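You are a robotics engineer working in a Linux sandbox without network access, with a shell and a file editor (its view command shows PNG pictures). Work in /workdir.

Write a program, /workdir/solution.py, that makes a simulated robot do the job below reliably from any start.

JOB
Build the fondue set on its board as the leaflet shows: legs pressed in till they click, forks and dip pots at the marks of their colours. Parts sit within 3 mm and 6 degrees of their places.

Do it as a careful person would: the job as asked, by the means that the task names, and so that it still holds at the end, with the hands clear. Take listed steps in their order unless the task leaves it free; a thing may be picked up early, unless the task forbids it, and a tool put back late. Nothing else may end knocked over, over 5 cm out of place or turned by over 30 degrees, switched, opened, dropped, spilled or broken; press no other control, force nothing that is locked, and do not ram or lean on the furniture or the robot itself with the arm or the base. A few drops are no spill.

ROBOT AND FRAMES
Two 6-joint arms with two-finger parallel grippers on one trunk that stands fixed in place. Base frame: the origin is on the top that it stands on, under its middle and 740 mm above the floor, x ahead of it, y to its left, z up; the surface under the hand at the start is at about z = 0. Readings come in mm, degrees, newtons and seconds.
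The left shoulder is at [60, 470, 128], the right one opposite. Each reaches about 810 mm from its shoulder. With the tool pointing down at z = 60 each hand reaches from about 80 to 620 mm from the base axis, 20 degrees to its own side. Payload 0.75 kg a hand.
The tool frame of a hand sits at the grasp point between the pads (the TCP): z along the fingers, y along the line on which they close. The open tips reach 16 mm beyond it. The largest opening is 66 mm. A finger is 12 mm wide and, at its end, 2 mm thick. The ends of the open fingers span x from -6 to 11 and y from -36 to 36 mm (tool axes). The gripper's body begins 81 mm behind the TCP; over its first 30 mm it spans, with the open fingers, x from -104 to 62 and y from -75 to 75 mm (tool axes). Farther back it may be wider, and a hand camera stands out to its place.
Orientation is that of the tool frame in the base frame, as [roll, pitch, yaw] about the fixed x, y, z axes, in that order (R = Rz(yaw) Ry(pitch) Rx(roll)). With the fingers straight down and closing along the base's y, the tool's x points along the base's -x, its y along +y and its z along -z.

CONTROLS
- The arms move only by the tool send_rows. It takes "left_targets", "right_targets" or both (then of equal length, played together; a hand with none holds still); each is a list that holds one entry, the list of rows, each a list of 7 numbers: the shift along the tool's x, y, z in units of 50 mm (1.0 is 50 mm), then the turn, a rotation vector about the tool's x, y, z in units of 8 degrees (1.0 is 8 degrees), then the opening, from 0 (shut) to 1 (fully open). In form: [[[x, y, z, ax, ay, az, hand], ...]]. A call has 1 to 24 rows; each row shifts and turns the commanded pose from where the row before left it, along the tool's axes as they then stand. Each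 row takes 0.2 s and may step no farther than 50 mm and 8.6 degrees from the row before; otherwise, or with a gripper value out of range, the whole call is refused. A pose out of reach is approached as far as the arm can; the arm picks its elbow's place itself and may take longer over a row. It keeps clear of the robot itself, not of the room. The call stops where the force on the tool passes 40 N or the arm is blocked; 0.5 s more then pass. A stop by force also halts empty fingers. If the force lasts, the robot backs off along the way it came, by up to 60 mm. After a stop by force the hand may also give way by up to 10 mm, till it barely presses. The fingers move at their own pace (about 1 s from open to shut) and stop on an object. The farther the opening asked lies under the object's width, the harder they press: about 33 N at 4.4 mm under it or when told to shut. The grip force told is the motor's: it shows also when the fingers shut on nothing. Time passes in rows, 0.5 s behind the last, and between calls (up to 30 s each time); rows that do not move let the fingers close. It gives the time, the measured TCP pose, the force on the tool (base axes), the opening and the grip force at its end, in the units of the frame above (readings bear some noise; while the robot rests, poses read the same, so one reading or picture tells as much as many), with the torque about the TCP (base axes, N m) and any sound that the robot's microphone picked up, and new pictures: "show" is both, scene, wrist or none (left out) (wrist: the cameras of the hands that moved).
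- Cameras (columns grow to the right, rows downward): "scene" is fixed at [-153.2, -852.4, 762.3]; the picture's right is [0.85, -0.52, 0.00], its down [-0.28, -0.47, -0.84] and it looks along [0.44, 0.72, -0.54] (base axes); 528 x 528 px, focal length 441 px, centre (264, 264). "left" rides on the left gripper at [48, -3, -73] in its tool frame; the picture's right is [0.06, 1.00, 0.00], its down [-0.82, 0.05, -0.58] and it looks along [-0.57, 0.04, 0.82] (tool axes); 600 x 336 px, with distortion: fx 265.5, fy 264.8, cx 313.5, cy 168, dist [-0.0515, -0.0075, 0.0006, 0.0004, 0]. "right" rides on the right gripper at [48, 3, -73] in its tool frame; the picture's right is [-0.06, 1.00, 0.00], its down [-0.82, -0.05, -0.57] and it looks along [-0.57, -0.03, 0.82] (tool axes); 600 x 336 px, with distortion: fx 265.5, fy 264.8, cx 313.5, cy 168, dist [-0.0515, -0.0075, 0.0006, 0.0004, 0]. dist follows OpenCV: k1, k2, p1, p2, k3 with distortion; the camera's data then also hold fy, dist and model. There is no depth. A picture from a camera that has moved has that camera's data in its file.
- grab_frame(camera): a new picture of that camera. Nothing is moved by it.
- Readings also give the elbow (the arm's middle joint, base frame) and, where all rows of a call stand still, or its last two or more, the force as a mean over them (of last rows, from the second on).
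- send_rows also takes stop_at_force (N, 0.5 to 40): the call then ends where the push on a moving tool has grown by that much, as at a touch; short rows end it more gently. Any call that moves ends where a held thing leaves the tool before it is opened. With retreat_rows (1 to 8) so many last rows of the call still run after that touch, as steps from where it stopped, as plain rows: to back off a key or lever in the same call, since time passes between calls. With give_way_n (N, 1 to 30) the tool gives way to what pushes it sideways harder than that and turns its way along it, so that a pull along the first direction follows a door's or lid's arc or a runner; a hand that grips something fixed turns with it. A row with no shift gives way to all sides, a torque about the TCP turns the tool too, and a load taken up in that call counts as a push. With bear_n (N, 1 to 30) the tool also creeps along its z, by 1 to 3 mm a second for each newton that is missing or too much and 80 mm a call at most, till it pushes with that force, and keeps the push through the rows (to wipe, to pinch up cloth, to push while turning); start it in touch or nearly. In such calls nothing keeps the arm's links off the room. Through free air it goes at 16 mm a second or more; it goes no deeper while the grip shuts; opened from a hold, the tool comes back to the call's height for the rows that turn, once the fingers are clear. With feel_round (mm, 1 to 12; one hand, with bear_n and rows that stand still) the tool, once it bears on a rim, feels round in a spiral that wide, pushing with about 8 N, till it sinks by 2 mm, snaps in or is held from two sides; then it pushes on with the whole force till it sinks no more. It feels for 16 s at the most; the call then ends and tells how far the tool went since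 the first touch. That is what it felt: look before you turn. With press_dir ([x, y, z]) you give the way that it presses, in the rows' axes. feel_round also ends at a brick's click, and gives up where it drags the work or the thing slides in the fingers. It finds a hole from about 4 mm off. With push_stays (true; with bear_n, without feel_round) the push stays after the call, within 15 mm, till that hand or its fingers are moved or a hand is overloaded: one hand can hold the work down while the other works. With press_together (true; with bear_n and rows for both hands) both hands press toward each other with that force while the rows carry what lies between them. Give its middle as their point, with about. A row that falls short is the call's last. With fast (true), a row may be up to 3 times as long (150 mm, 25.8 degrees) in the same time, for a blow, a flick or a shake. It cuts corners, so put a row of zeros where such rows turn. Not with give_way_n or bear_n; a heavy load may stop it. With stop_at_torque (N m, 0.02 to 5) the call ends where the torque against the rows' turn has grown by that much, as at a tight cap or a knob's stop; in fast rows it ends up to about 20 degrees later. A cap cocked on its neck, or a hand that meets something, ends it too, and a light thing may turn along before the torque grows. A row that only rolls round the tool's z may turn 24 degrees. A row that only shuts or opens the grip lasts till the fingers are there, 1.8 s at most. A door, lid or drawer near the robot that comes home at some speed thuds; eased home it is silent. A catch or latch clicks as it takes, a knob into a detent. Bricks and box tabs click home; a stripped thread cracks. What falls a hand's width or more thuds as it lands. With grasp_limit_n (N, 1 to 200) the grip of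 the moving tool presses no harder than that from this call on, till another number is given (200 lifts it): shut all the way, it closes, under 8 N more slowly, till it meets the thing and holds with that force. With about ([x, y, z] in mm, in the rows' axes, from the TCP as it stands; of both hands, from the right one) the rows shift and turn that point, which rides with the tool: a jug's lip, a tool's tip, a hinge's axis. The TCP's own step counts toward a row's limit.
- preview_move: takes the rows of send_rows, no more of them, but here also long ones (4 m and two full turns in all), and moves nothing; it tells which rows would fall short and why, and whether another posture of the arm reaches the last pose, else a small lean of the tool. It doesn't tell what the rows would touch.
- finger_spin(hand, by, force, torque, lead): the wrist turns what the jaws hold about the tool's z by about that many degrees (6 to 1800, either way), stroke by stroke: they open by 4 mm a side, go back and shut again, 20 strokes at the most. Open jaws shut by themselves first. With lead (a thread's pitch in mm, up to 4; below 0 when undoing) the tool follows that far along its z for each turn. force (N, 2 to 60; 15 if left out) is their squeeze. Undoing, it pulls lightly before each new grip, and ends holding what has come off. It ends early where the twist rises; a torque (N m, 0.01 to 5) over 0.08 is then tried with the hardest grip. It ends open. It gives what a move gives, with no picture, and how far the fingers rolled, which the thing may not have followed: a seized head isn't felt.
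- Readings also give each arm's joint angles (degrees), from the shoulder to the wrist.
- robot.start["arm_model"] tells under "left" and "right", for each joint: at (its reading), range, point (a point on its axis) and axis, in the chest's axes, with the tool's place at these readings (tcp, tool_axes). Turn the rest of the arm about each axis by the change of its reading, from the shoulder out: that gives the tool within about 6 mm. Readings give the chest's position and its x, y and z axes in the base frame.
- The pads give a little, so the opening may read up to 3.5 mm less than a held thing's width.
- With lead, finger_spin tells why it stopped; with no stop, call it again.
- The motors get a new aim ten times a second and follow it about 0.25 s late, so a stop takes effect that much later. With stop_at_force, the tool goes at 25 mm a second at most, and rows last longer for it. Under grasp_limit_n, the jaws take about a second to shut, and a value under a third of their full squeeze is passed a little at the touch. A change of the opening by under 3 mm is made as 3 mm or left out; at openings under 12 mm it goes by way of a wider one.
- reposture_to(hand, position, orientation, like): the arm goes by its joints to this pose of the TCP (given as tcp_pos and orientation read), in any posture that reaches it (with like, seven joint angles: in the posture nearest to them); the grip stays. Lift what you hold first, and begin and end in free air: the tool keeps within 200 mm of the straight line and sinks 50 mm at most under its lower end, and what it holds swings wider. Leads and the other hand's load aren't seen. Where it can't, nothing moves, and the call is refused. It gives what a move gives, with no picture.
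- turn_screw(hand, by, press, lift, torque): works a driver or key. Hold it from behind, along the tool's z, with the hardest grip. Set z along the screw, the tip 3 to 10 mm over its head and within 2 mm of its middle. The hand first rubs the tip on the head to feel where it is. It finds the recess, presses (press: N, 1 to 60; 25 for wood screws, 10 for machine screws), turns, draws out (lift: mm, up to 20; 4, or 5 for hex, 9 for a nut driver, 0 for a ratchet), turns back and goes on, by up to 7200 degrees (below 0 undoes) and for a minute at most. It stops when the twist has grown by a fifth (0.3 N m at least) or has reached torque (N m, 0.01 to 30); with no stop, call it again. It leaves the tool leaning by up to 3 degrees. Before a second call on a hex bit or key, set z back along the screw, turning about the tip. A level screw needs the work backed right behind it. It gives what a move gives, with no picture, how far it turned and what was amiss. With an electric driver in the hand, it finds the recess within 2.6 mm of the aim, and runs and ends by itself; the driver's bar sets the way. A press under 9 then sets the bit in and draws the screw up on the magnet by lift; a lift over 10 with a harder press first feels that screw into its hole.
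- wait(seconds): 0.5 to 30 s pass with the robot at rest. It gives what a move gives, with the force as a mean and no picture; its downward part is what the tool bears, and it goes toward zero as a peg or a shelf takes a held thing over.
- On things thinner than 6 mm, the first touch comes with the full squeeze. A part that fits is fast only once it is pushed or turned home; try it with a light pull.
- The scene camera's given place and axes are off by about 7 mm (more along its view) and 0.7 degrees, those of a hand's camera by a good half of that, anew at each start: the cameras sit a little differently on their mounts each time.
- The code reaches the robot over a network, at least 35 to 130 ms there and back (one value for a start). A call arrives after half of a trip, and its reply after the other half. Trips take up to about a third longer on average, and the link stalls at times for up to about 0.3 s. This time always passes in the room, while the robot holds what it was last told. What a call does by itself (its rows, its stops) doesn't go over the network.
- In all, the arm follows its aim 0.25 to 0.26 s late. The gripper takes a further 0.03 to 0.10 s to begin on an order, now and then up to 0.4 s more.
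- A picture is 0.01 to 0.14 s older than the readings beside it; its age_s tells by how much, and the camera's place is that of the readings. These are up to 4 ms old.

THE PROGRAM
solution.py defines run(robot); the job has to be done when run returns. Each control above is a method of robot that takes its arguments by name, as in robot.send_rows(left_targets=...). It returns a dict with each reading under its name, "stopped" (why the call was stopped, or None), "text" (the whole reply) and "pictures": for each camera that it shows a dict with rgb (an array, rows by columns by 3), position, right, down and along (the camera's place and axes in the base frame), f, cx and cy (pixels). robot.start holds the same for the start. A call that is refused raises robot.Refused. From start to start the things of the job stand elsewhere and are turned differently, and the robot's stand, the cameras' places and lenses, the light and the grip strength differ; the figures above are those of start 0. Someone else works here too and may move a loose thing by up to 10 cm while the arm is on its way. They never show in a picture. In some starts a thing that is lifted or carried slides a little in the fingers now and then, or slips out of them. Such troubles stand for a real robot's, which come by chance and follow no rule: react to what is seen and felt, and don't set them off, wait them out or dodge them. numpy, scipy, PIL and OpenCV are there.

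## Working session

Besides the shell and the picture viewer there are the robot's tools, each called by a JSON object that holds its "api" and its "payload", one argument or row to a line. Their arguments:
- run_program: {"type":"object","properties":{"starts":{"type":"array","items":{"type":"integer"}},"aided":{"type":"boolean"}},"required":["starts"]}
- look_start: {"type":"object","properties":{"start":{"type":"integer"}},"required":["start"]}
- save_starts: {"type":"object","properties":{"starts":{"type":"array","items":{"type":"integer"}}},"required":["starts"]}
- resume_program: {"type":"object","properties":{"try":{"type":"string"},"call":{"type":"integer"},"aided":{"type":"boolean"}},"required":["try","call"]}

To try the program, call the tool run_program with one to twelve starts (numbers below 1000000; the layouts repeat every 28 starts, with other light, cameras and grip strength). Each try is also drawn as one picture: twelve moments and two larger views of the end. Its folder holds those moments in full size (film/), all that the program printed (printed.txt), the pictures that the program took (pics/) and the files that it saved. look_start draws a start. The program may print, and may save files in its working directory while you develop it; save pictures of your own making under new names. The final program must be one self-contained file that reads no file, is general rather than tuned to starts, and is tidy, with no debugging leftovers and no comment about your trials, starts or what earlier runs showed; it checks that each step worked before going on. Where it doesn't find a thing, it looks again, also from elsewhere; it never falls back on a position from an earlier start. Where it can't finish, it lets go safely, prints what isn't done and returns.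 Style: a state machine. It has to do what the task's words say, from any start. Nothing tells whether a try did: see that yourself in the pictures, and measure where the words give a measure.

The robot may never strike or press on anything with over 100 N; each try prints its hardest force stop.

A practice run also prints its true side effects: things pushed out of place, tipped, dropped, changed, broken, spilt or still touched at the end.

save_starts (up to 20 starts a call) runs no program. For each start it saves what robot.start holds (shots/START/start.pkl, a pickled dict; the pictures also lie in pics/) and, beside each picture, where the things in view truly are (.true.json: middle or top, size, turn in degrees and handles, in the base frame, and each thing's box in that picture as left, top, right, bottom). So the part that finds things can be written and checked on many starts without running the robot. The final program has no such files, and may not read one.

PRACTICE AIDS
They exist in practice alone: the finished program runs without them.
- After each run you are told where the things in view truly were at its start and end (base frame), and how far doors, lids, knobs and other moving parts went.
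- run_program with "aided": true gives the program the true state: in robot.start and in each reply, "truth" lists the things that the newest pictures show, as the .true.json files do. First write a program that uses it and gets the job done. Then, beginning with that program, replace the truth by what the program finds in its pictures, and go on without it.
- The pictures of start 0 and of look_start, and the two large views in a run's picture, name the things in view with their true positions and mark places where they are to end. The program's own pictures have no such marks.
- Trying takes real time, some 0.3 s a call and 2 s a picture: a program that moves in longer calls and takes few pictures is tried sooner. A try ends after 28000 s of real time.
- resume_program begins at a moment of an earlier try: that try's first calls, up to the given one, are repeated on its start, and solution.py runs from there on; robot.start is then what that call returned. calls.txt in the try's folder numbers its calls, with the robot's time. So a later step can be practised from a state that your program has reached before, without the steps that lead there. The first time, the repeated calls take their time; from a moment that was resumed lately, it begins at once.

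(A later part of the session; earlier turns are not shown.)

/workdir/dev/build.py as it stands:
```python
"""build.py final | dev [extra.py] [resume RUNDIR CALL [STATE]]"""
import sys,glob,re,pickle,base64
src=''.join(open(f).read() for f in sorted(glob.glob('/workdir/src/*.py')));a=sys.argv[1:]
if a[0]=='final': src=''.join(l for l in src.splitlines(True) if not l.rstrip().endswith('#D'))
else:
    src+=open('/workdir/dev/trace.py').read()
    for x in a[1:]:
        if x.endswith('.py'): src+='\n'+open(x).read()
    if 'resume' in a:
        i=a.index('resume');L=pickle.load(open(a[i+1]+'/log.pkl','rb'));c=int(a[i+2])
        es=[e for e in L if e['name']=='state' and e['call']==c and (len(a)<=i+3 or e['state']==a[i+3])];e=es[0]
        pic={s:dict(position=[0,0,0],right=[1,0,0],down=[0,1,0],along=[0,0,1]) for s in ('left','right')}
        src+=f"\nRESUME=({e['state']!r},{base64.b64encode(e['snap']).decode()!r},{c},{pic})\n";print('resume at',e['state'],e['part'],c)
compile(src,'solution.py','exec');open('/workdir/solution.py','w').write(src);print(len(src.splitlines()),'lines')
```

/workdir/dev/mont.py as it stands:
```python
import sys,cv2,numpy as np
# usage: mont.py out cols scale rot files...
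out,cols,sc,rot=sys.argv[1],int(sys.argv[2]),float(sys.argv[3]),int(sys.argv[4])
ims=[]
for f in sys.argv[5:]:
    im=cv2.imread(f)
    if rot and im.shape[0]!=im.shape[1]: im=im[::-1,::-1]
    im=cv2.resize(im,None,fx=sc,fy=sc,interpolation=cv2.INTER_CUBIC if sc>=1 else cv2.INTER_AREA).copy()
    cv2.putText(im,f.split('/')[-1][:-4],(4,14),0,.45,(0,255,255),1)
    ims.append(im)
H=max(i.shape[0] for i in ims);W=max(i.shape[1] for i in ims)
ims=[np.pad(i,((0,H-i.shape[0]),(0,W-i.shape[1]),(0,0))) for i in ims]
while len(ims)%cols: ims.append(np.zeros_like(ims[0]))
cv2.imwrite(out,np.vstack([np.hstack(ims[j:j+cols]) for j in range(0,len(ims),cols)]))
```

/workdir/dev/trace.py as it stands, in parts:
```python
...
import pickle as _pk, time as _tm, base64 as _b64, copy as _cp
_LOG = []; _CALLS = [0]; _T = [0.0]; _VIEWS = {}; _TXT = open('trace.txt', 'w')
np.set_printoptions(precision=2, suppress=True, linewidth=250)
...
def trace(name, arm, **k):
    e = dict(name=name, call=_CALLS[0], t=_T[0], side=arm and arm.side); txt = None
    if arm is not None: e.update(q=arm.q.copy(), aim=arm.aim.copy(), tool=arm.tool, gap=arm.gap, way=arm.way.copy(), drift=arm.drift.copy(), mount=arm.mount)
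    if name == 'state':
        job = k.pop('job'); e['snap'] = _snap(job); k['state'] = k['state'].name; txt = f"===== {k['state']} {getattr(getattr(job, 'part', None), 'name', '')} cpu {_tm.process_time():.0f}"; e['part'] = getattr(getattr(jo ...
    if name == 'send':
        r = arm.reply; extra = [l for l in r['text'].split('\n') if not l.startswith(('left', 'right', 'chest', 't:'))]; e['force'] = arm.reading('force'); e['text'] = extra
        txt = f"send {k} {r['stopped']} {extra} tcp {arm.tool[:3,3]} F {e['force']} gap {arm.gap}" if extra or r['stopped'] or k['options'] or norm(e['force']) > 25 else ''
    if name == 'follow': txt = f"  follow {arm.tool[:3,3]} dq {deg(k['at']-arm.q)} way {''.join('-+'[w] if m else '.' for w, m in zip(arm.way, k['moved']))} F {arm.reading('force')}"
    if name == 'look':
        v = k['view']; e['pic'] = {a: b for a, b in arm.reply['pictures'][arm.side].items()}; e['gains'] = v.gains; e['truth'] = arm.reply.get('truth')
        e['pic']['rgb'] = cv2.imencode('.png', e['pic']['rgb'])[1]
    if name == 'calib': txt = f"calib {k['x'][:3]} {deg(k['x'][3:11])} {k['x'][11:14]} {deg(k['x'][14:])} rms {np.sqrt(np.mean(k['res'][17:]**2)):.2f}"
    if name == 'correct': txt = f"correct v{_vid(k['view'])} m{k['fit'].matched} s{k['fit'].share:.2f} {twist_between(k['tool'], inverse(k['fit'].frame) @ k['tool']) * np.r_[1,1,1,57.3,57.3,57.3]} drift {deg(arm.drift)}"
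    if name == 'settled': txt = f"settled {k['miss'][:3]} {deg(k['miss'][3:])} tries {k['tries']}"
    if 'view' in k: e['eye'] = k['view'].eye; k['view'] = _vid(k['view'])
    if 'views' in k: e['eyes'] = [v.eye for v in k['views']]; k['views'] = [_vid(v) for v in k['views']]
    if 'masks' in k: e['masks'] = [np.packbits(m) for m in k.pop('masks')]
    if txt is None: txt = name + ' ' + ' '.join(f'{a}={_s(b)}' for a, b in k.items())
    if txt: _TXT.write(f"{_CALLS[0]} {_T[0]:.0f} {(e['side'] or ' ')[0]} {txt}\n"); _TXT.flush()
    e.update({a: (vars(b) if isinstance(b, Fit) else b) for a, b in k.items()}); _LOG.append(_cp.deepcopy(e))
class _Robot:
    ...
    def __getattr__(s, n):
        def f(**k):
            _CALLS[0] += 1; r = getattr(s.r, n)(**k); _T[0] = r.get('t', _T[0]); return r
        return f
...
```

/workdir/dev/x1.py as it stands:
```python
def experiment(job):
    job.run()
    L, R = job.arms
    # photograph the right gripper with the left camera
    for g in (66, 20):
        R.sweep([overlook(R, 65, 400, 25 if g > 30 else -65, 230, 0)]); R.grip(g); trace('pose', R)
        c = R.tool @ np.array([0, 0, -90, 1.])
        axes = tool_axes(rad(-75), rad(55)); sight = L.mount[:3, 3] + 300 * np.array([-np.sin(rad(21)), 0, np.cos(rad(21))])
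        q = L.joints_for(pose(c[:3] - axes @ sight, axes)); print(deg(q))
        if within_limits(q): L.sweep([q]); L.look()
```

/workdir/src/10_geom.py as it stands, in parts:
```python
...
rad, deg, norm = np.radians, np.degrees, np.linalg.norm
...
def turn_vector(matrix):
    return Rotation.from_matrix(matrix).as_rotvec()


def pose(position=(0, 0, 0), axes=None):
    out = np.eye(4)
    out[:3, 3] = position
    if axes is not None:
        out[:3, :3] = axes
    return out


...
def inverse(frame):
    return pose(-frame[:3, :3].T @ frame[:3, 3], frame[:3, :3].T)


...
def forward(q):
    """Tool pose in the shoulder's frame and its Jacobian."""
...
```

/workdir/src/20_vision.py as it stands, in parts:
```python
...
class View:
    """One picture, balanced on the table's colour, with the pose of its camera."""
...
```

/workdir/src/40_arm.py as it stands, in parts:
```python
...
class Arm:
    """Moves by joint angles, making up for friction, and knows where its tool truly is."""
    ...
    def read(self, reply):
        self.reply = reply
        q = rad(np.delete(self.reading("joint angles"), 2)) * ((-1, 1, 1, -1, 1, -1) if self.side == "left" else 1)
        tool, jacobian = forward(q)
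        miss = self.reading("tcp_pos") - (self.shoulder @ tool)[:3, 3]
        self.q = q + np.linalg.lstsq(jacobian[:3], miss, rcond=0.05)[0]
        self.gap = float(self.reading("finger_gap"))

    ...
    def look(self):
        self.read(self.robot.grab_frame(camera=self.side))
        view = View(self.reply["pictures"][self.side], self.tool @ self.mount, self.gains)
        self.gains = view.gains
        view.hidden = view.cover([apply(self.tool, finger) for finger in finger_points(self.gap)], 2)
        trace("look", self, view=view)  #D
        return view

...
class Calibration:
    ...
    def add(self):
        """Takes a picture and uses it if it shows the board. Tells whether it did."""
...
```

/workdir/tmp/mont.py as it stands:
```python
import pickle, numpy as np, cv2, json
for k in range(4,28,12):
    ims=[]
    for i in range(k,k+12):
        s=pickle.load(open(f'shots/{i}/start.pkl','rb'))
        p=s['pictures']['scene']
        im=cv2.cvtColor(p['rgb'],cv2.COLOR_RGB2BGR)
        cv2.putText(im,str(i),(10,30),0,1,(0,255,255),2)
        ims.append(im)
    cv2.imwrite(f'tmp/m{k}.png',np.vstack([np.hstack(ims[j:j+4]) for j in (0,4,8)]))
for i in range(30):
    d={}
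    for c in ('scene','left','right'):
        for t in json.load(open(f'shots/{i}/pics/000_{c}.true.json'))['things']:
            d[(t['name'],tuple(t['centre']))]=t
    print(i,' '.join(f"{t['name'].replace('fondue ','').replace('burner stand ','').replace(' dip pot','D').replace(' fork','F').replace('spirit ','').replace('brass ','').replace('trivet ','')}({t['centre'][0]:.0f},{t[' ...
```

View /workdir/start0/pics/000_scene.png

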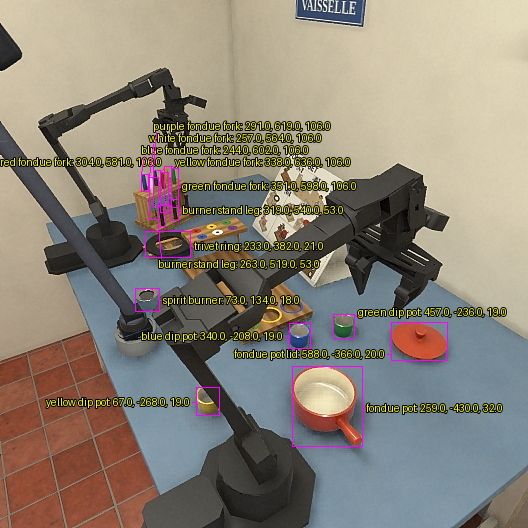

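```bash
cd /workdir; python3 - <<'E'
import re
s=open('src/40_arm.py').read()
s=s.replace('''        self.read(self.robot.grab_frame(camera=self.side))
        view = View(self.reply["pictures"][self.side], self.tool @ self.mount, self.gains)
''','''        picture = self.robot.grab_frame(camera=self.side)["pictures"][self.side]
        view = View(picture, self.tool @ self.mount, self.gains)
''').replace('trace("look", self, view=view)','trace("look", self, view=view, pic=picture)')
open('src/40_arm.py','w').write(s)
s=open('dev/trace.py').read()
s=s.replace("e['pic'] = {a: b for a, b in arm.reply['pictures'][arm.side].items()}; e['gains'] = v.gains; e['truth'] = arm.reply.get('truth')","e['pic'] = dict(k.pop('pic')); e['gains'] = v.gains; e['truth'] = _LAST[0].get('truth'); k['off'] = e['pic']['position'] - (arm.shoulder @ forward(arm.q)[0])[:3, 3]; k['off'] = forward(arm.q)[0][:3, :3].T @ k['off']")
s=s.replace("_T[0] = r.get('t', _T[0]); return r","_T[0] = r.get('t', _T[0]); _LAST[0] = r; return r").replace("_LOG = [];","_LAST = [{}]; _LOG = [];")
open('dev/trace.py','w').write(s)
E
python3 dev/build.py dev dev/x1.py; cat runs/007_start0/pics/006_left.json
```

```text
1340 lines
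{"position": [243.0, 467.7, 372.6], "right": [-0.0628, 0.998, 0.0021], "down": [0.8178, 0.0502, 0.5733], "along": [0.572, 0.0377, -0.8194], "f": 265.5, "cx": 313.5, "cy": 168.0, "fy": 264.8, "dist": [-0.0515, -0.0075, 0.0006, 0.0004, 0], "model": "radial", "age_s": 0.041}
```

{"api": "run_program", "payload": {
  "starts": [0,21,26],
  "aided": true
}}

```text
start 0: the program ran to its end; ended at 164 s after 73 calls; force stops 0; side effects: none; picture: runs/008_start0/film.png
truly, at the start (base frame, mm): red fondue fork middle [304.0, 581.0, 106.0], turned -70.0 degrees; yellow fondue fork middle [338.0, 636.0, 106.0], turned -70.0 degrees; green fondue fork middle [351.0, 598.0, 106.0], turned -70.0 degrees; blue fondue fork middle [244.0, 602.0, 106.0], turned -70.0 degrees; white fondue fork middle [257.0, 564.0, 106.0], turned -70.0 degrees; purple fondue fork middle [291.0, 619.0, 106.0], turned -70.0 degrees; trivet ring middle [233.0, 382.0, 21.0], turned -90.0 degrees; spirit burner middle [73.0, 134.0, 18.0], turned 108.0 degrees; brass snuffer middle [454.0, 390.0, 12.0], turned -90.0 degrees; fondue pot middle [259.0, -430.0, 32.0], turned 173.0 degrees; fondue pot lid middle [588.0, -366.0, 20.0], turned 120.0 degrees; green dip pot middle [457.0, -236.0, 19.0], turned -179.0 degrees; yellow dip pot middle [67.0, -268.0, 19.0], turned 101.0 degrees; blue dip pot middle [340.0, -208.0, 19.0], turned -62.0 degrees; burner stand leg middle [263.0, 519.0, 53.0], turned -70.0 degrees; burner stand leg middle [319.0, 540.0, 53.0], turned -70.0 degrees
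truly, at the end (base frame, mm): red fondue fork middle [304.0, 581.0, 106.0], turned -70.0 degrees; yellow fondue fork middle [338.0, 636.0, 106.0], turned -70.0 degrees; green fondue fork middle [351.0, 598.0, 106.0], turned -70.0 degrees; blue fondue fork middle [244.0, 602.0, 106.0], turned -70.0 degrees; white fondue fork middle [257.0, 564.0, 106.0], turned -70.0 degrees; purple fondue fork middle [291.0, 619.0, 106.0], turned -70.0 degrees; trivet ring middle [233.0, 382.0, 21.0], turned -90.0 degrees; spirit burner middle [73.0, 134.0, 18.0], turned 108.0 degrees; fondue pot middle [259.0, -430.0, 32.0], turned 173.0 degrees; fondue pot lid middle [588.0, -366.0, 20.0], turned 120.0 degrees; green dip pot middle [457.0, -236.0, 19.0], turned -179.0 degrees; yellow dip pot middle [67.0, -268.0, 19.0], turned 101.0 degrees; blue dip pot middle [340.0, -208.0, 19.0], turned -62.0 degrees; burner stand leg middle [263.0, 519.0, 53.0], turned -70.0 degrees; burner stand leg middle [319.0, 540.0, 53.0], turned -70.0 degrees; burner stand leg middle [376.0, 560.0, 53.0], turned -70.0 degrees
[-70.67 -21.23  97.18  -2.79  51.76   8.76]
[-69.92 -21.1   97.06  -3.59  51.82   9.72]

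start 21: the program ran to its end; ended at 148 s after 69 calls; force stops 0; side effects: none; picture: runs/008_start21/film.png
truly, at the start (base frame, mm): red fondue fork middle [372.0, 311.0, 106.0], turned -72.0 degrees; yellow fondue fork middle [408.0, 364.0, 106.0], turned -72.0 degrees; green fondue fork middle [420.0, 326.0, 106.0], turned -72.0 degrees; blue fondue fork middle [313.0, 334.0, 106.0], turned -72.0 degrees; white fondue fork middle [325.0, 296.0, 106.0], turned -72.0 degrees; purple fondue fork middle [360.0, 349.0, 106.0], turned -72.0 degrees; trivet ring middle [250.0, 109.0, 21.0], turned -102.0 degrees; spirit burner middle [525.0, 124.0, 18.0], turned -171.0 degrees; brass snuffer middle [385.0, 121.0, 12.0], turned -87.0 degrees; fondue pot middle [164.0, -649.0, 32.0], turned 165.0 degrees; fondue pot lid middle [626.0, -585.0, 20.0], turned -26.0 degrees; green dip pot middle [416.0, -541.0, 19.0], turned 102.0 degrees; yellow dip pot middle [223.0, -484.0, 19.0], turned -66.0 degrees; blue dip pot middle [320.0, -469.0, 19.0], turned -75.0 degrees; burner stand leg middle [328.0, 251.0, 53.0], turned -72.0 degrees; burner stand leg middle [386.0, 269.0, 53.0], turned -72.0 degrees
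truly, at the end (base frame, mm): red fondue fork middle [372.0, 311.0, 106.0], turned -72.0 degrees; yellow fondue fork middle [408.0, 364.0, 106.0], turned -72.0 degrees; green fondue fork middle [420.0, 326.0, 106.0], turned -72.0 degrees; blue fondue fork middle [313.0, 334.0, 106.0], turned -72.0 degrees; white fondue fork middle [325.0, 296.0, 106.0], turned -72.0 degrees; purple fondue fork middle [360.0, 349.0, 106.0], turned -72.0 degrees; trivet ring middle [250.0, 109.0, 21.0], turned -102.0 degrees; spirit burner middle [525.0, 124.0, 18.0], turned -171.0 degrees; brass snuffer middle [385.0, 121.0, 12.0], turned -87.0 degrees; fondue pot middle [164.0, -649.0, 32.0], turned 165.0 degrees; fondue pot lid middle [626.0, -585.0, 20.0], turned -26.0 degrees; green dip pot middle [416.0, -541.0, 19.0], turned 102.0 degrees; yellow dip pot middle [223.0, -484.0, 19.0], turned -66.0 degrees; blue dip pot middle [320.0, -469.0, 19.0], turned -75.0 degrees; burner stand leg middle [328.0, 251.0, 53.0], turned -72.0 degrees; burner stand leg middle [386.0, 269.0, 53.0], turned -72.0 degrees
[-73.37 -21.27  97.4    0.25  50.25   5.4 ]
[-73.18 -21.57  97.45   0.06  50.51   5.62]

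start 26: the program ran to its end; ended at 146 s after 69 calls; force stops 0; side effects: none; picture: runs/008_start26/film.png
truly, at the start (base frame, mm): red fondue fork middle [215.0, 653.0, 106.0], turned -106.0 degrees; yellow fondue fork middle [274.0, 677.0, 106.0], turned -106.0 degrees; green fondue fork middle [263.0, 639.0, 106.0], turned -106.0 degrees; blue fondue fork middle [178.0, 706.0, 106.0], turned -106.0 degrees; white fondue fork middle [167.0, 667.0, 106.0], turned -106.0 degrees; purple fondue fork middle [226.0, 692.0, 106.0], turned -106.0 degrees; trivet ring middle [324.0, 452.0, 21.0], turned -82.0 degrees; spirit burner middle [521.0, 149.0, 18.0], turned 0.0 degrees; brass snuffer middle [532.0, 473.0, 12.0], turned 83.0 degrees; fondue pot middle [290.0, -271.0, 32.0], turned -136.0 degrees; fondue pot lid middle [521.0, -322.0, 20.0], turned -68.0 degrees; green dip pot middle [540.0, -81.0, 19.0], turned 149.0 degrees; yellow dip pot middle [131.0, -97.0, 19.0], turned -90.0 degrees; blue dip pot middle [367.0, -98.0, 19.0], turned -81.0 degrees; burner stand leg middle [145.0, 628.0, 53.0], turned -106.0 degrees; burner stand leg middle [202.0, 611.0, 53.0], turned -106.0 degrees
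truly, at the end (base frame, mm): yellow fondue fork middle [274.0, 677.0, 106.0], turned -106.0 degrees; trivet ring middle [324.0, 452.0, 21.0], turned -82.0 degrees; spirit burner middle [521.0, 149.0, 18.0], turned 0.0 degrees; brass snuffer middle [532.0, 473.0, 12.0], turned 83.0 degrees; fondue pot middle [290.0, -271.0, 32.0], turned -136.0 degrees; fondue pot lid middle [521.0, -322.0, 20.0], turned -68.0 degrees; green dip pot middle [540.0, -81.0, 19.0], turned 149.0 degrees; yellow dip pot middle [131.0, -97.0, 19.0], turned -90.0 degrees; blue dip pot middle [367.0, -98.0, 19.0], turned -81.0 degrees; burner stand leg middle [145.0, 628.0, 53.0], turned -106.0 degrees; burner stand leg middle [202.0, 611.0, 53.0], turned -106.0 degrees; fondue board middle [320.0, 150.0, 66.0], turned -90.0 degrees
[-71.53 -22.17  97.15  -5.11  51.9    2.91]
[-71.12 -22.58  97.02  -5.52  52.48   3.38]
```

```bash
cd /workdir; cut -c1-230 runs/008_start0/trace.txt
```

```text
0 0   ===== CALIBRATE  cpu 1
1 1 l retake 
2 3 l   follow [ -9.4 471.7 300.8] dq [-0.31 -0.21  0.33 -0.14 -0.22 -0.5 ] way +-++-+ F [7.9 0.5 7.3]
3 4 r retake 
4 5 r   follow [  -9.5 -470.   300.1] dq [ 0.01 -0.16  0.14 -0.05 -0.08  0.27] way +-+.-- F [8.9 0.4 8.1]
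5 5 l look view=0 off=[ 48.03  -3.41 -71.62]
5 5 l fingers view=0 fit=[[-14.24 471.32 303.81] r[  -0.41 -179.88   -0.3 ] m52 s0.90]
6 10 l   follow [ -4.3 358.7 300.4] dq [0.18 0.09 0.   0.19 0.29 0.4 ] way -+---+ F [-5.6  3.8 -7. ]
7 10 l look view=1 off=[ 47.26  -2.75 -72.59]
7 10 l sight view=1 fit=[[ -3.47   0.67 -17.72] r[ 3.24  1.1  -1.02] m607 s0.79]
7 10 l calib [-31.52 -55.07   0.  ] [-0.03 -0.01  2.41 -0.01 -0.01 -2.53 -2.24 -0.62] [-0. -0. -0.] [-0.   -0.03 -0.01] rms 0.01
8 13 l   follow [-49.28 172.51 299.73] dq [-0.05  0.05 -0.15 -0.05 -0.13  0.02] way -+-++- F [-7.   8.2 -8.8]
9 13 l look view=2 off=[ 47.02  -3.   -72.48]
9 13 l sight view=2 fit=[[-0.45 -0.41  0.74] r[-0.19 -0.1   0.04] m728 s0.85]
9 13 l calib [-29.47 -48.28   0.68] [-0.04 -0.08  0.97  0.22 -0.03 -2.74 -2.46 -2.08] [ 0.08 -0.11 -0.26] [-0.12  0.21 -0.01] rms 0.36
9 13 l path short=-6.31 lift=()
11 22 l   follow [ 12.56  34.2  259.34] dq [-0.03 -0.35  0.14 -0.05 -0.31  0.06] way -+-++- F [-9.2 13.1 -7.8]
12 22 l look view=3 off=[ 48.68  -2.63 -72.82]
12 22 l sight view=3 fit=[[ 0.57  0.87 -1.04] r[ 0.42 -0.03 -0.1 ] m409 s1.00]
12 22 l calib [-29.69 -48.13   0.41] [-0.18 -0.08  0.95  0.2  -0.01 -2.76 -2.48 -2.1 ] [-0.65  0.04 -0.2 ] [-0.17  0.38 -0.02] rms 0.35
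12 22 l path short=-4.02 lift=()
14 28 l   follow [-211.62  150.21  302.07] dq [-0.1   0.08 -0.21  0.26  0.22 -0.09] way --++-+ F [-0.4 -8.4  6.4]
15 28 l look view=4 off=[ 47.78  -3.51 -72.43]
15 28 l sight view=4 fit=[[ 0.16 -0.21 -0.97] r[0.01 0.01 0.  ] m661 s0.93]
15 28 l calib [-29.7  -47.62   0.71] [-0.22 -0.01  0.84  0.24  0.   -2.69 -2.52 -2.21] [-0.75 -0.11 -0.42] [-0.19  0.37 -0.  ] rms 0.39
15 28 l path short=-3.94 lift=()
16 32 l   follow [-40.51 131.96 261.93] dq [ 0.41  0.19 -0.24 -0.18  0.24 -0.07] way ++--++ F [-7.8  9.  -6.5]
17 32 l look view=5 off=[ 47.27  -3.06 -72.66]
17 32 l sight view=5 fit=[[-0.26  0.59  0.07] r[0.08 0.07 0.08] m518 s0.93]
17 32 l calib [-29.74 -47.68   0.43] [-0.21  0.    0.84  0.22 -0.02 -2.68 -2.51 -2.18] [-0.78 -0.07 -0.47] [-0.18  0.35 -0.01] rms 0.42
17 32 l path short=-7.32 lift=()
18 36 l   follow [-64.71 206.98 218.31] dq [ 0.24 -0.15 -0.01 -0.32 -0.14  0.42] way +-+--+ F [ 5.9 -6.1  4.9]
19 36 l look view=6 off=[ 47.35  -3.13 -72.78]
19 36 l sight view=6 fit=[[12.51  1.34 -0.6 ] r[0.12 0.02 3.13] m480 s0.82]
19 36 l calib [-29.44 -47.45   0.15] [-0.2   0.01  0.78  0.2  -0.03 -2.67 -2.5  -2.22] [-0.75 -0.12 -0.63] [-0.16  0.32 -0.  ] rms 0.48
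19 36 l path short=-5.94 lift=()
20 39 l   follow [  3.38 310.28 304.33] dq [-0.3   0.1   0.24  0.29 -0.08 -0.25] way ++--++ F [-9.   0.4 -7.8]
21 39 l look view=7 off=[ 47.49  -2.82 -72.45]
21 39 l sight view=7 fit=[[ 0.08 -0.12  0.67] r[-0.12  0.15  0.15] m593 s0.78]
21 39 l calib [-29.34 -47.48  -0.14] [-0.11  0.04  0.76  0.11 -0.09 -2.67 -2.44 -2.2 ] [-0.65 -0.03 -0.55] [-0.14  0.31 -0.01] rms 0.54
21 39 l path short=-6.00 lift=()
23 46 l   follow [ 48.54  58.91 259.98] dq [-0.04 -0.03 -0.31 -0.19  0.39  0.07] way -+-+++ F [-7.9 10.1 -6.6]
24 46 l look view=8 off=[ 48.32  -2.43 -72.87]
24 46 l sight view=8 fit=[[ 0.18 -0.39  0.31] r[-0.12 -0.14 -0.08] m564 s0.98]
24 46 l calib [-29.47 -47.59  -0.04] [-0.06  0.09  0.78  0.09 -0.12 -2.66 -2.41 -2.19] [-0.48  0.02 -0.58] [-0.13  0.26 -0.02] rms 0.54
24 46 l sight view=1 fit=[[-0.38 -0.02 -0.24] r[ 0.06  0.02 -0.07] m616 s0.79]
24 46 l sight view=2 fit=[[ 0.23 -0.36  0.54] r[-0.09 -0.06 -0.04] m725 s0.85]
24 46 l sight view=3 fit=[[-0.53  0.66 -0.47] r[ 0.25 -0.05 -0.15] m409 s1.00]
24 46 l sight view=4 fit=[[ 0.09 -0.97 -0.07] r[-0.14 -0.02 -0.07] m660 s0.93]
24 46 l sight view=5 fit=[[-0.19  0.18  0.14] r[0.02 0.01 0.02] m517 s0.93]
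24 46 l sight view=6 fit=[[ 0.36  0.5  -0.57] r[ 0.1  -0.01  0.05] m478 s0.82]
24 46 l sight view=7 fit=[[-0.18  0.05  0.28] r[-0.05  0.13  0.09] m592 s0.78]
24 46 l sight view=8 fit=[[ 0.05 -0.25  0.15] r[-0.06 -0.09 -0.07] m565 s0.98]
24 46 l calib [-29.52 -47.61   0.02] [-0.05  0.1   0.78  0.08 -0.12 -2.66 -2.42 -2.18] [-0.46  0.03 -0.52] [-0.13  0.26 -0.02] rms 0.56
24 46 l path short=-6.00 lift=()
26 56 l   follow [-53.78 345.93 300.4 ] dq [ 0.09  0.27 -0.08  0.36 -0.05  0.28] way +-+--- F [ 7.6 -3.6  6.4]
27 56 r look view=9 off=[ 50.41   3.35 -72.62]
27 56 r fingers view=9 fit=[[  -1.77 -467.15  294.  ] r[   0.32 -179.73    0.01] m52 s0.90]
28 60 r   follow [  -5.1 -359.7  299.7] dq [-0.12 -0.02 -0.04 -0.03 -0.09 -0.6 ] way ++-.-- F [-8.  -3.8 -8.1]
29 60 r look view=10 off=[ 47.71   2.31 -72.4 ]
29 60 r sight view=10 fit=[[ 16.54   4.71 -18.74] r[-3.1   0.97 -5.68] m647 s0.72]
29 60 r calib [-26.1  -74.9   -1.08] [-0.06  0.16  4.17  0.09  0.11  2.32 -2.56 -1.05] [0.01 0.   0.26] [ 0.01  0.   -0.01] rms 0.19
30 63 r   follow [ -72.09 -278.73  297.35] dq [ 0.15  0.19 -0.36  0.11  0.07  0.15] way ++--++ F [-6.2 -9.  -8.3]
31 63 r look view=11 off=[ 47.37   2.78 -72.54]
31 63 r sight view=11 fit=[[0.64 0.64 2.37] r[ 0.75 -0.8  -0.68] m765 s0.89]
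31 63 r calib [-35.24 -46.56  -0.29] [-0.07 -0.07 -2.89  0.32  0.12  2.93 -1.62 -8.36] [0.   0.1  0.01] [ 0.37  0.   -0.07] rms 1.17
31 63 r path short=-6.00 lift=()
33 71 r   follow [ 11.92 -76.86 265.97] dq [ 0.   -0.27  0.09  0.    0.57  0.41] way ++---- F [-1.4 -1.6  2.2]
34 71 r look view=12 off=[ 47.99   2.85 -72.53]
34 71 r sight view=12 fit=[[ 3.2  -2.24 -2.98] r[-0.24  0.27  0.04] m505 s0.95]
34 71 r calib [-33.16 -47.48  -0.58] [ 0.3  -0.16 -2.13  0.33  0.18  2.67 -1.48 -7.71] [-0.54 -0.32 -0.06] [ 0.34  0.11 -0.01] rms 1.09
34 71 r path short=-6.00 lift=()
36 78 r   follow [  -2.85 -294.07  251.51] dq [-0.11  0.08  0.11  0.18 -0.58 -0.14] way --++-+ F [8.9 5.4 5.1]
37 78 r look view=13 off=[ 47.7    2.54 -72.16]
37 78 r sight view=13 fit=[[-0.68 -0.72 -0.54] r[ 0.04 -0.72 -0.53] m824 s0.92]
37 78 r calib [-27.59 -50.34  -1.18] [ 0.38 -0.26 -1.31  0.48 -0.09  2.67 -1.18 -6.97] [-0.28 -0.07  0.2 ] [ 0.09  0.12 -0.04] rms 1.22
37 78 r path short=-2.00 lift=()
38 81 r   follow [ -80.35 -229.75  209.97] dq [ 0.13 -0.18  0.17 -0.18 -0.31  0.25] way +-+--+ F [6.8 7.7 3. ]
39 81 r look view=14 off=[ 47.82   2.65 -72.38]
39 81 r sight view=14 fit=[[-0.57  0.73  0.37] r[ 0.04 -0.17 -0.16] m726 s0.91]
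39 81 r calib [-26.64 -51.2   -0.79] [ 0.31 -0.27 -1.14  0.44  0.02  2.7  -1.3  -6.85] [-0.12 -0.13 -0.09] [ 0.02  0.13 -0.03] rms 1.17
39 81 r path short=-2.00 lift=()
40 85 r   follow [ -26.21 -128.44  204.99] dq [-0.1   0.29 -0.54  0.17  0.29 -0.35] way ++--++ F [ -7.5 -14.4  -7.7]
41 85 r look view=15 off=[ 47.34   3.03 -72.6 ]
41 85 r sight view=15 fit=[[0.35 0.21 0.33] r[0.2  0.07 0.01] m641 s0.95]
41 85 r calib [-25.74 -51.56  -0.91] [ 0.37 -0.36 -1.01  0.55  0.02  2.7  -1.27 -6.67] [-0.06  0.22 -0.36] [ 0.06  0.13 -0.09] rms 1.10
41 85 r path short=-2.00 lift=()
42 90 r   follow [-200.87 -147.23  253.32] dq [ 0.09  0.32 -0.05 -0.47  0.28  0.44] way +-+--+ F [-1.  13.3  5.6]
43 90 r look view=16 off=[ 47.76   2.85 -72.44]
43 90 r sight view=16 fit=[[ 0.33  0.73 -0.18] r[-0.05  0.09 -0.02] m482 s0.88]
43 90 r calib [-25.33 -51.89  -1.14] [ 0.41 -0.44 -0.93  0.63 -0.02  2.71 -1.23 -6.6 ] [-0.04  0.12 -0.44] [ 0.05  0.14 -0.07] rms 1.03
43 90 r path short=-0.45 lift=[[  9.72 138.36  12.27]
 [  6.81 135.42  -7.47]]
45 98 r send {'rows': 10, 'options': {}} None [] tcp [ -5.96 -72.22 267.16] F [12.7 21.  11.2] gap 66.1
45 98 r   follow [ -5.96 -72.22 267.16] dq [ 0.06 -0.21 -0.16 -0.23  0.1  -0.02] way --++-- F [12.7 21.  11.2]
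46 98 r look view=17 off=[ 48.03   3.   -72.67]
46 98 r sight view=17 fit=[[-0.47 -0.44  0.29] r[ 0.12 -0.    0.01] m443 s0.98]
46 98 r calib [-25.13 -51.87  -1.13] [ 0.41 -0.46 -0.92  0.64 -0.01  2.72 -1.24 -6.58] [ 0.05  0.17 -0.45] [ 0.04  0.14 -0.08] rms 0.97
46 98 r sight view=10 fit=[[-0.04 -0.91  1.01] r[ 0.12  0.18 -0.1 ] m821 s0.91]
46 98 r sight view=11 fit=[[ 0.38 -0.47  0.29] r[ 0.03  0.   -0.08] m763 s0.89]
46 98 r sight view=12 fit=[[-0.5   0.06 -0.3 ] r[-0.22 -0.05  0.11] m505 s0.95]
46 98 r sight view=13 fit=[[-0.27 -0.29 -0.3 ] r[-0.02  0.   -0.07] m821 s0.91]
46 98 r sight view=14 fit=[[0.32 0.2  0.01] r[ 0.01 -0.07 -0.09] m725 s0.91]
46 98 r sight view=15 fit=[[0.09 0.1  0.16] r[ 0.09 -0.02 -0.  ] m641 s0.95]
46 98 r sight view=16 fit=[[ 0.28  0.53 -0.28] r[-0.04  0.01 -0.02] m481 s0.87]
46 98 r sight view=17 fit=[[-0.25 -0.23  0.33] r[ 0.13 -0.02  0.01] m443 s0.98]
46 98 r calib [-23.93 -52.35  -1.34] [ 0.16 -0.38 -0.77  0.37  0.06  2.73 -1.28 -6.45] [ 0.01  0.21 -0.98] [ 0.02  0.13 -0.08] rms 0.56
46 98 r path short=-6.00 lift=()
48 106 r   follow [ -47.7  -450.25  301.87] dq [ 0.22 -0.01  0.31  0.68 -0.45  0.05] way --+-+- F [8.5 1.9 6.2]
48 106   ===== SURVEY  cpu 9
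49 109 l   follow [-199.76  181.05  302.32] dq [-0.13 -0.1   0.52 -0.22 -0.01 -0.36] way -+-+-+ F [-1.5  8.2 -7.1]
50 109 l look view=18 off=[ 47.18  -3.13 -72.59]
51 112 l   follow [-38.83 232.64 299.45] dq [ 0.32  0.08 -0.15  0.04 -0.22  0.32] way ++---- F [-7.2  5.9 -6. ]
52 112 l look view=19 off=[ 47.32  -3.38 -72.98]
53 115 l   follow [ 30.63 402.9  299.54] dq [-0.45 -0.1   0.16  0.03  0.05 -0.25] way ++-.-+ F [-2.8 -0.8 -0.8]
54 115 l look view=20 off=[ 47.72  -3.42 -72.67]
55 117 l   follow [-46.97 554.11 297.71] dq [ 0.2   0.03 -0.38 -0.03 -0.27 -0.06] way +-+.+- F [8.5 5.3 4.2]
56 117 l look view=21 off=[ 48.29  -3.6  -72.6 ]
57 120 l   follow [-38.57 425.17 300.88] dq [0.15 0.02 0.23 0.04 0.07 0.12] way --+.+- F [9.1 0.3 5.9]
58 123 r   follow [-199.07 -279.65  302.48] dq [-0.4  -0.01  0.61 -0.28  0.18  0.2 ] way ++-+-. F [-1.4 -6.6 -6.5]
59 123 r look view=22 off=[ 47.57   2.82 -72.1 ]
60 126 r   follow [ -34.8  -333.71  300.01] dq [-0.19  0.27 -0.41  0.13 -0.05 -0.41] way -+---+ F [-8.3 -5.3 -7.2]
61 126 r look view=23 off=[ 47.48   3.14 -72.64]
62 129 r   follow [  36.01 -501.99  300.02] dq [ 0.24 -0.43  0.28  0.09  0.07  0.3 ] way -+-+-- F [-10.1  -0.4  -8.5]
63 129 r look view=24 off=[ 47.45   3.1  -72.74]
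64 132 r   follow [ -41.79 -654.34  298.87] dq [-0.17 -0.07 -0.11 -0.12 -0.27 -0.31] way --++++ F [ 9.1 -3.7  6.7]
65 132 r look view=25 off=[ 47.85   3.01 -72.55]
66 135 r   follow [ -35.67 -527.34  299.47] dq [ 0.41  0.18 -0.28  0.    0.17  0.22] way +-+-+- F [5.9 0.2 2.9]
66 135   leaflet score=0.95 frame=[[203.33 113.33   0.  ] r[ 0.  0. -6.]]
66 135   rack score=0.97 fit=[[-16.26 531.13  -1.11] r[-0.17  0.07 19.6 ] m553 s0.91]
66 135   fit part=snuffer views=[20, 1, 5] guess=[[132. 339.   0.] r[0. 0. 0.]] fit=[[132.89 340.79  -0.71] r[ 0.29 -0.2  -0.  ] m181 s1.00]
66 135   fit part=snuffer views=[20, 1, 5] guess=[[132.89 340.79  -0.71] r[0. 0. 0.]] fit=[[132.98 340.83  -0.87] r[ 0.34 -0.26  0.01] m181 s1.00]
66 135   cand part=snuffer score=0.98 fit=[[132.98 340.83  -0.87] r[ 0.34 -0.26  0.01] m181 s1.00]
66 135   fit part=snuffer views=[10, 12, 18] guess=[[-267. -330.    0.] r[0. 0. 0.]] fit=[[-263.57 -326.53   -0.27] r[ 0.04 -0.04 -0.01] m24 s0.12]
66 135   fit part=snuffer views=[10, 12, 18] guess=[[-263.57 -326.53   -0.27] r[0. 0. 0.]] fit=[[-263.29 -326.41   -0.53] r[ 0.08 -0.05 -0.01] m24 s0.12]
66 135   cand part=snuffer score=0.62 fit=[[-263.29 -326.41   -0.53] r[ 0.08 -0.05 -0.01] m24 s0.12]
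66 135   fit part=snuffer views=[20, 1, 19] guess=[[102. 351.   0.] r[0. 0. 0.]] fit=[[105.66 350.38   0.08] r[ 0.03 -0.03 -0.  ] m17 s0.10]
66 135   fit part=snuffer views=[20, 1, 19] guess=[[105.66 350.38   0.08] r[0. 0. 0.]] fit=[[105.45 350.56   0.14] r[ 0.04 -0.03 -0.  ] m17 s0.10]
66 135   cand part=snuffer score=0.59 fit=[[105.45 350.56   0.14] r[ 0.04 -0.03 -0.  ] m17 s0.10]
66 135   fit part=trivet ring views=[4, 3, 16] guess=[[-84.  332.4  18. ] r[0. 0. 0.]] fit=[[-87.28 331.56  17.88] r[ 0.02  0.05 -0.27] m234 s0.69]
66 135   fit part=trivet ring views=[4, 3, 16] guess=[[-87.28 331.56  17.88] r[0. 0. 0.]] fit=[[-87.28 331.56  17.88] r[ 0.02  0.05 -0.29] m234 s0.69]
66 135   cand part=trivet ring score=0.82 fit=[[-87.28 331.56  17.88] r[ 0.02  0.05 -0.29] m234 s0.69]
66 135   fit part=trivet ring views=[2, 18, 1] guess=[[-165. -630.   18.] r[0. 0. 0.]] fit=[[-153.96 -623.3    17.81] r[-0.61 -0.17  0.01] m94 s0.19]
66 135   fit part=trivet ring views=[2, 18, 1] guess=[[-153.96 -623.3    17.81] r[ 0.  0. 14.]] fit=[[-152.67 -618.     17.64] r[-0.   -0.6  11.04] m126 s0.26]
66 135   cand part=trivet ring score=0.71 fit=[[-152.67 -618.     17.64] r[-0.   -0.6  11.04] m126 s0.26]
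66 135   fit part=trivet ring views=[3, 11, 22] guess=[[-102.  435.   18.] r[0. 0. 0.]] fit=[[-105.39  442.91   18.42] r[ 0.33 -0.58 -2.78] m111 s0.24]
66 135   fit part=trivet ring views=[3, 11, 22] guess=[[-105.39  442.91   18.42] r[ 0.  0. 38.]] fit=[[-104.99  442.41   18.47] r[ 0.16 -0.2  40.9 ] m78 s0.20]
66 135   cand part=trivet ring score=0.70 fit=[[-104.99  442.41   18.47] r[ 0.16 -0.2  40.9 ] m78 s0.20]
66 135   fit part=pot views=[16, 17, 4] guess=[[ -60. -450.    0.] r[0. 0. 0.]] fit=[[ -57.52 -451.17    0.11] r[-0.04 -0.5   6.31] m208 s0.71]
66 135   fit part=pot views=[16, 17, 4] guess=[[ -57.52 -451.17    0.11] r[  0.    0.  122.5]] fit=[[ -57.55 -451.01    0.15] r[ -0.54  -0.4  127.52] m214 s0.68]
66 135   cand part=pot score=0.79 fit=[[ -57.55 -451.01    0.15] r[ -0.54  -0.4  127.52] m214 s0.68]
66 135   fit part=pot views=[10, 16, 17] guess=[[ -76. -426.    0.] r[0. 0. 0.]] fit=[[ -57.43 -450.87    0.08] r[-0.23 -0.44 -2.57] m234 s0.71]
66 135   fit part=pot views=[10, 16, 17] guess=[[ -57.43 -450.87    0.08] r[  0.    0.  130.5]] fit=[[ -57.45 -450.81   -0.01] r[ -0.56   0.1  126.69] m229 s0.70]
66 135   cand part=pot score=0.67 fit=[[ -57.45 -450.81   -0.01] r[ -0.56   0.1  126.69] m229 s0.70]
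66 135   fit part=pot views=[16, 12, 17] guess=[[ -94.5 -436.5    0. ] r[0. 0. 0.]] fit=[[ -72.6  -450.62    0.4 ] r[0.56 0.52 1.95] m26 s0.08]
66 135   fit part=pot views=[16, 12, 17] guess=[[ -72.6  -450.62    0.4 ] r[ 0.  0. 69.]] fit=[[ -65.94 -452.64    0.26] r[ 0.29  0.4  68.93] m39 s0.13]
66 135   cand part=pot score=0.61 fit=[[ -65.94 -452.64    0.26] r[ 0.29  0.4  68.93] m39 s0.13]
66 135   fit part=lid views=[10, 24, 11] guess=[[ 264.75 -413.25    0.  ] r[0. 0. 0.]] fit=[[ 267.62 -415.77   -0.61] r[ 0.27  0.2  -1.67] m169 s0.83]
66 135   fit part=lid views=[10, 24, 11] guess=[[ 267.62 -415.77   -0.61] r[0. 0. 0.]] fit=[[ 268.02 -415.77   -1.1 ] r[ 0.3   0.44 -1.24] m173 s0.84]
66 135   cand part=lid score=0.97 fit=[[ 268.02 -415.77   -1.1 ] r[ 0.3   0.44 -1.24] m173 s0.84]
66 135   fit part=lid views=[10, 24, 11] guess=[[ 241.85 -396.92    0.  ] r[0. 0. 0.]] fit=[[ 267.52 -415.79   -0.45] r[ 0.22  0.15 -3.06] m170 s0.83]
66 135   fit part=lid views=[10, 24, 11] guess=[[ 267.52 -415.79   -0.45] r[0. 0. 0.]] fit=[[ 267.76 -415.73   -0.77] r[0.25 0.06 2.4 ] m173 s0.84]
66 135   cand part=lid score=0.78 fit=[[ 267.76 -415.73   -0.77] r[0.25 0.06 2.4 ] m173 s0.84]
66 135   fit part=lid views=[25, 7] guess=[[ -36. -867.    0.] r[0. 0. 0.]] fit=[[ -38.98 -871.04    0.07] r[-0.04 -0.04  0.  ] m7 s0.06]
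66 135   fit part=lid views=[25, 7] guess=[[ -38.98 -871.04    0.07] r[0. 0. 0.]] fit=[[ -39.22 -870.77    0.11] r[-0.05 -0.01  0.  ] m5 s0.04]
66 135   cand part=lid score=0.78 fit=[[ -39.22 -870.77    0.11] r[-0.05 -0.01  0.  ] m5 s0.04]
66 135   fit part=blue dip pot views=[11, 23, 17] guess=[[  18. -258.    0.] r[0. 0. 0.]] fit=[[  19.64 -258.22   -0.25] r[0.25 0.28 2.72] m235 s0.72]
66 135   fit part=blue dip pot views=[11, 23, 17] guess=[[  19.64 -258.22   -0.25] r[0. 0. 0.]] fit=[[  19.6  -258.37   -0.31] r[0.18 0.32 4.11] m218 s0.67]
66 135   cand part=blue dip pot score=0.87 fit=[[  19.6  -258.37   -0.31] r[0.18 0.32 4.11] m218 s0.67]
66 135   fit part=blue dip pot views=[21, 3, 22] guess=[[-90. 588.   0.] r[0. 0. 0.]] fit=[[-90. 588.   0.] r[0. 0. 0.] m0 s0.00]
66 135   fit part=blue dip pot views=[21, 3, 22] guess=[[-90. 588.   0.] r[0. 0. 0.]] fit=[[-90. 588.   0.] r[0. 0. 0.] m0 s0.00]
66 135   cand part=blue dip pot score=0.50 fit=[[-90. 588.   0.] r[0. 0. 0.] m0 s0.00]
66 135   fit part=yellow dip pot views=[10, 12, 18] guess=[[-252. -318.    0.] r[0. 0. 0.]] fit=[[-252.44 -318.24    0.72] r[-0.44 -0.04 -4.53] m246 s0.74]
66 135   fit part=yellow dip pot views=[10, 12, 18] guess=[[-252.44 -318.24    0.72] r[0. 0. 0.]] fit=[[-252.37 -318.24    0.88] r[-0.36 -0.02 -5.08] m248 s0.75]
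66 135   cand part=yellow dip pot score=0.68 fit=[[-252.37 -318.24    0.88] r[-0.36 -0.02 -5.08] m248 s0.75]
66 135   fit part=yellow dip pot views=[21, 20, 3] guess=[[ 22. 734.   0.] r[0. 0. 0.]] fit=[[ 22. 734.   0.] r[0. 0. 0.] m0 s0.00]
66 135   fit part=yellow dip pot views=[21, 20, 3] guess=[[ 22. 734.   0.] r[0. 0. 0.]] fit=[[ 22. 734.   0.] r[0. 0. 0.] m0 s0.00]
66 135   cand part=yellow dip pot score=0.57 fit=[[ 22. 734.   0.] r[0. 0. 0.] m0 s0.00]
66 135   fit part=yellow dip pot views=[21, 20, 3] guess=[[ 60.  733.5   0. ] r[0. 0. 0.]] fit=[[ 60.  733.5   0. ] r[0. 0. 0.] m0 s0.00]
66 135   fit part=yellow dip pot views=[21, 20, 3] guess=[[ 60.  733.5   0. ] r[0. 0. 0.]] fit=[[ 60.  733.5   0. ] r[0. 0. 0.] m0 s0.00]
66 135   cand part=yellow dip pot score=0.54 fit=[[ 60.  733.5   0. ] r[0. 0. 0.] m0 s0.00]
66 135   fit part=green dip pot views=[15, 14, 11] guess=[[ 135. -288.    0.] r[0. 0. 0.]] fit=[[ 136.97 -285.8    -1.28] r[-0.14 -0.02  0.04] m181 s0.62]
66 135   fit part=green dip pot views=[15, 14, 11] guess=[[ 136.97 -285.8    -1.28] r[0. 0. 0.]] fit=[[ 137.4  -285.85   -1.66] r[-0.13 -0.1   0.02] m183 s0.63]
66 135   cand part=green dip pot score=0.82 fit=[[ 137.4  -285.85   -1.66] r[-0.13 -0.1   0.02] m183 s0.63]
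66 135   fit part=burner views=[18, 15, 2] guess=[[-248.   82.    0.] r[0. 0. 0.]] fit=[[-246.43   83.45   -0.27] r[-0.44 -0.36 -3.53] m245 s0.95]
66 135   fit part=burner views=[18, 15, 2] guess=[[-246.43   83.45   -0.27] r[0. 0. 0.]] fit=[[-246.46   83.33   -0.43] r[-0.53 -0.4   2.02] m248 s0.96]
66 135   cand part=burner score=0.93 fit=[[-246.46   83.33   -0.43] r[-0.53 -0.4   2.02] m248 s0.96]
66 135   fit part=burner views=[14, 17, 3] guess=[[-272.  -54.    0.] r[0. 0. 0.]] fit=[[-266.38  -55.89   -0.2 ] r[-0.05  0.37  0.03] m65 s0.23]
66 135   fit part=burner views=[14, 17, 3] guess=[[-266.38  -55.89   -0.2 ] r[0. 0. 0.]] fit=[[-264.23  -56.67    0.02] r[-0.2  -0.09 -0.02] m77 s0.28]
66 135   cand part=burner score=0.73 fit=[[-264.23  -56.67    0.02] r[-0.2  -0.09 -0.02] m77 s0.28]
66 135   fit part=burner views=[25, 6, 7] guess=[[ 254. -848.    0.] r[0. 0. 0.]] fit=[[ 252.86 -835.2    -0.6 ] r[ 0.42 -0.14 -0.04] m85 s0.29]
66 135   fit part=burner views=[25, 6, 7] guess=[[ 252.86 -835.2    -0.6 ] r[0. 0. 0.]] fit=[[ 249.59 -832.92   -0.67] r[ 0.51 -0.02 -0.01] m86 s0.29]
66 135   cand part=burner score=0.72 fit=[[ 249.59 -832.92   -0.67] r[ 0.51 -0.02 -0.01] m86 s0.29]
66 135   ===== FINISH  cpu 21
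67 151 r   follow [ -92.71 -161.45  230.86] dq [-0.26  0.01  0.   -0.08 -0.03 -0.25] way ++-.-- F [ -4.6 -11.5  -5.5]
67 151 r pose 
68 156 l   follow [-143.9    41.89  388.94] dq [ 0.    0.11  0.04 -0.36 -0.04  0.36] way -+---+ F [-0.6  5.4 -2.5]
69 156 l look view=26 off=[ 47.67  -3.   -72.28]
70 161 r   follow [ -89.45 -160.75  230.99] dq [ 0.15 -0.21  0.3  -0.08  0.2   0.25] way -..-.+ F [-1.8 -4.2 -1. ]
71 163 r pose 
72 164 l   follow [-141.11   41.46  389.76] dq [ 0.04  0.02  0.11 -0.21  0.15  0.22] way ++--.+ F [-1.4  2.1  0.3]
73 164 l look view=27 off=[ 47.74  -2.96 -72.34]
```

```bash
cd /workdir; export OMP_NUM_THREADS=1 OPENBLAS_NUM_THREADS=1; ls runs/005_start3 runs/006_start0; python3 - <<'E'
import sys;sys.path.insert(0,'dev')
from lib import *
import types
for run in ('005_start3','005_start10','006_start0'):
  L=pickle.load(open(f'runs/{run}/log.pkl','rb'))
  if isinstance(L,dict): L=[e for v in L.values() for e in v]
  if isinstance(L[0],list): L=[e for v in L for e in v]
  O={'left':[],'right':[]}
  for e in L:
    r=e.get('r',e)
    for s,p in r.get('pictures',{}).items():
        if s=='scene' or s+'_tcp_pos' not in r: continue
        T=pose(r[s+'_tcp_pos'],Rotation.from_euler('xyz',r[s+'_orientation'],degrees=True).as_matrix())
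        C=pose(p['position'],Rotation.from_matrix(np.column_stack([p[k] for k in ('right','down','along')])).as_matrix())
        a=types.SimpleNamespace(side=s,shoulder=pose(np.add(r['chest position'],(60,470 if s=='left' else -470,0))))
        a.reading=lambda n:np.array(r[s+'_'+n],float);Arm.read(a,r)
        M=inverse(T)@C;M2=inverse(a.shoulder@forward(a.q)[0])@C
        O[s].append(np.r_[M[:3,3],deg(turn_vector(M[:3,:3])),M2[:3,3],deg(turn_vector(M2[:3,:3]))])
  for s in O:
    if O[s]: print(run,s,len(O[s]),np.mean(O[s],0),np.std(O[s],0))
E
python3 dev/mont.py tmp/a.png 1 2 1 $(ls runs/008_start0/pics/*_left.png | tail -2)
```

```text
runs/005_start3:
calls.txt
film
film.png
log.pkl
pics
printed.txt
solution.py

runs/006_start0:
calls.txt
film
film.png
log.pkl
pics
printed.txt
solution.py
005_start3 left 40 [ 47.96  -3.33 -72.59 -28.05 -26.4   83.6   48.01  -3.38 -72.55 -28.09 -26.41  83.54] [0.51 0.34 0.19 0.05 0.06 0.03 0.52 0.34 0.19 0.05 0.04 0.04]
005_start3 right 40 [ 48.06   2.7  -72.54 -26.92 -28.54  90.21  48.07   2.75 -72.53 -26.92 -28.56  90.24] [0.39 0.24 0.17 0.05 0.04 0.04 0.4  0.23 0.17 0.06 0.04 0.04]
005_start10 left 40 [ 47.34  -2.64 -72.51 -28.09 -26.43  83.66  47.34  -2.69 -72.5  -28.1  -26.42  83.59] [0.17 0.33 0.16 0.04 0.03 0.03 0.18 0.35 0.16 0.05 0.03 0.03]
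005_start10 right 40 [ 47.6    2.7  -72.49 -26.86 -28.56  90.22  47.66   2.73 -72.45 -26.9  -28.61  90.25] [0.22 0.31 0.15 0.04 0.04 0.03 0.21 0.28 0.16 0.05 0.04 0.04]
006_start0 left 27 [ 47.6   -3.08 -72.75 -28.13 -26.39  83.57  47.68  -3.12 -72.69 -28.18 -26.43  83.5 ] [0.51 0.35 0.24 0.06 0.07 0.05 0.51 0.33 0.24 0.07 0.08 0.06]
006_start0 right 24 [ 47.59   2.75 -72.54 -26.98 -28.53  90.14  47.65   2.79 -72.49 -27.01 -28.58  90.18] [0.23 0.16 0.16 0.04 0.08 0.04 0.21 0.16 0.17 0.06 0.08 0.06]
```

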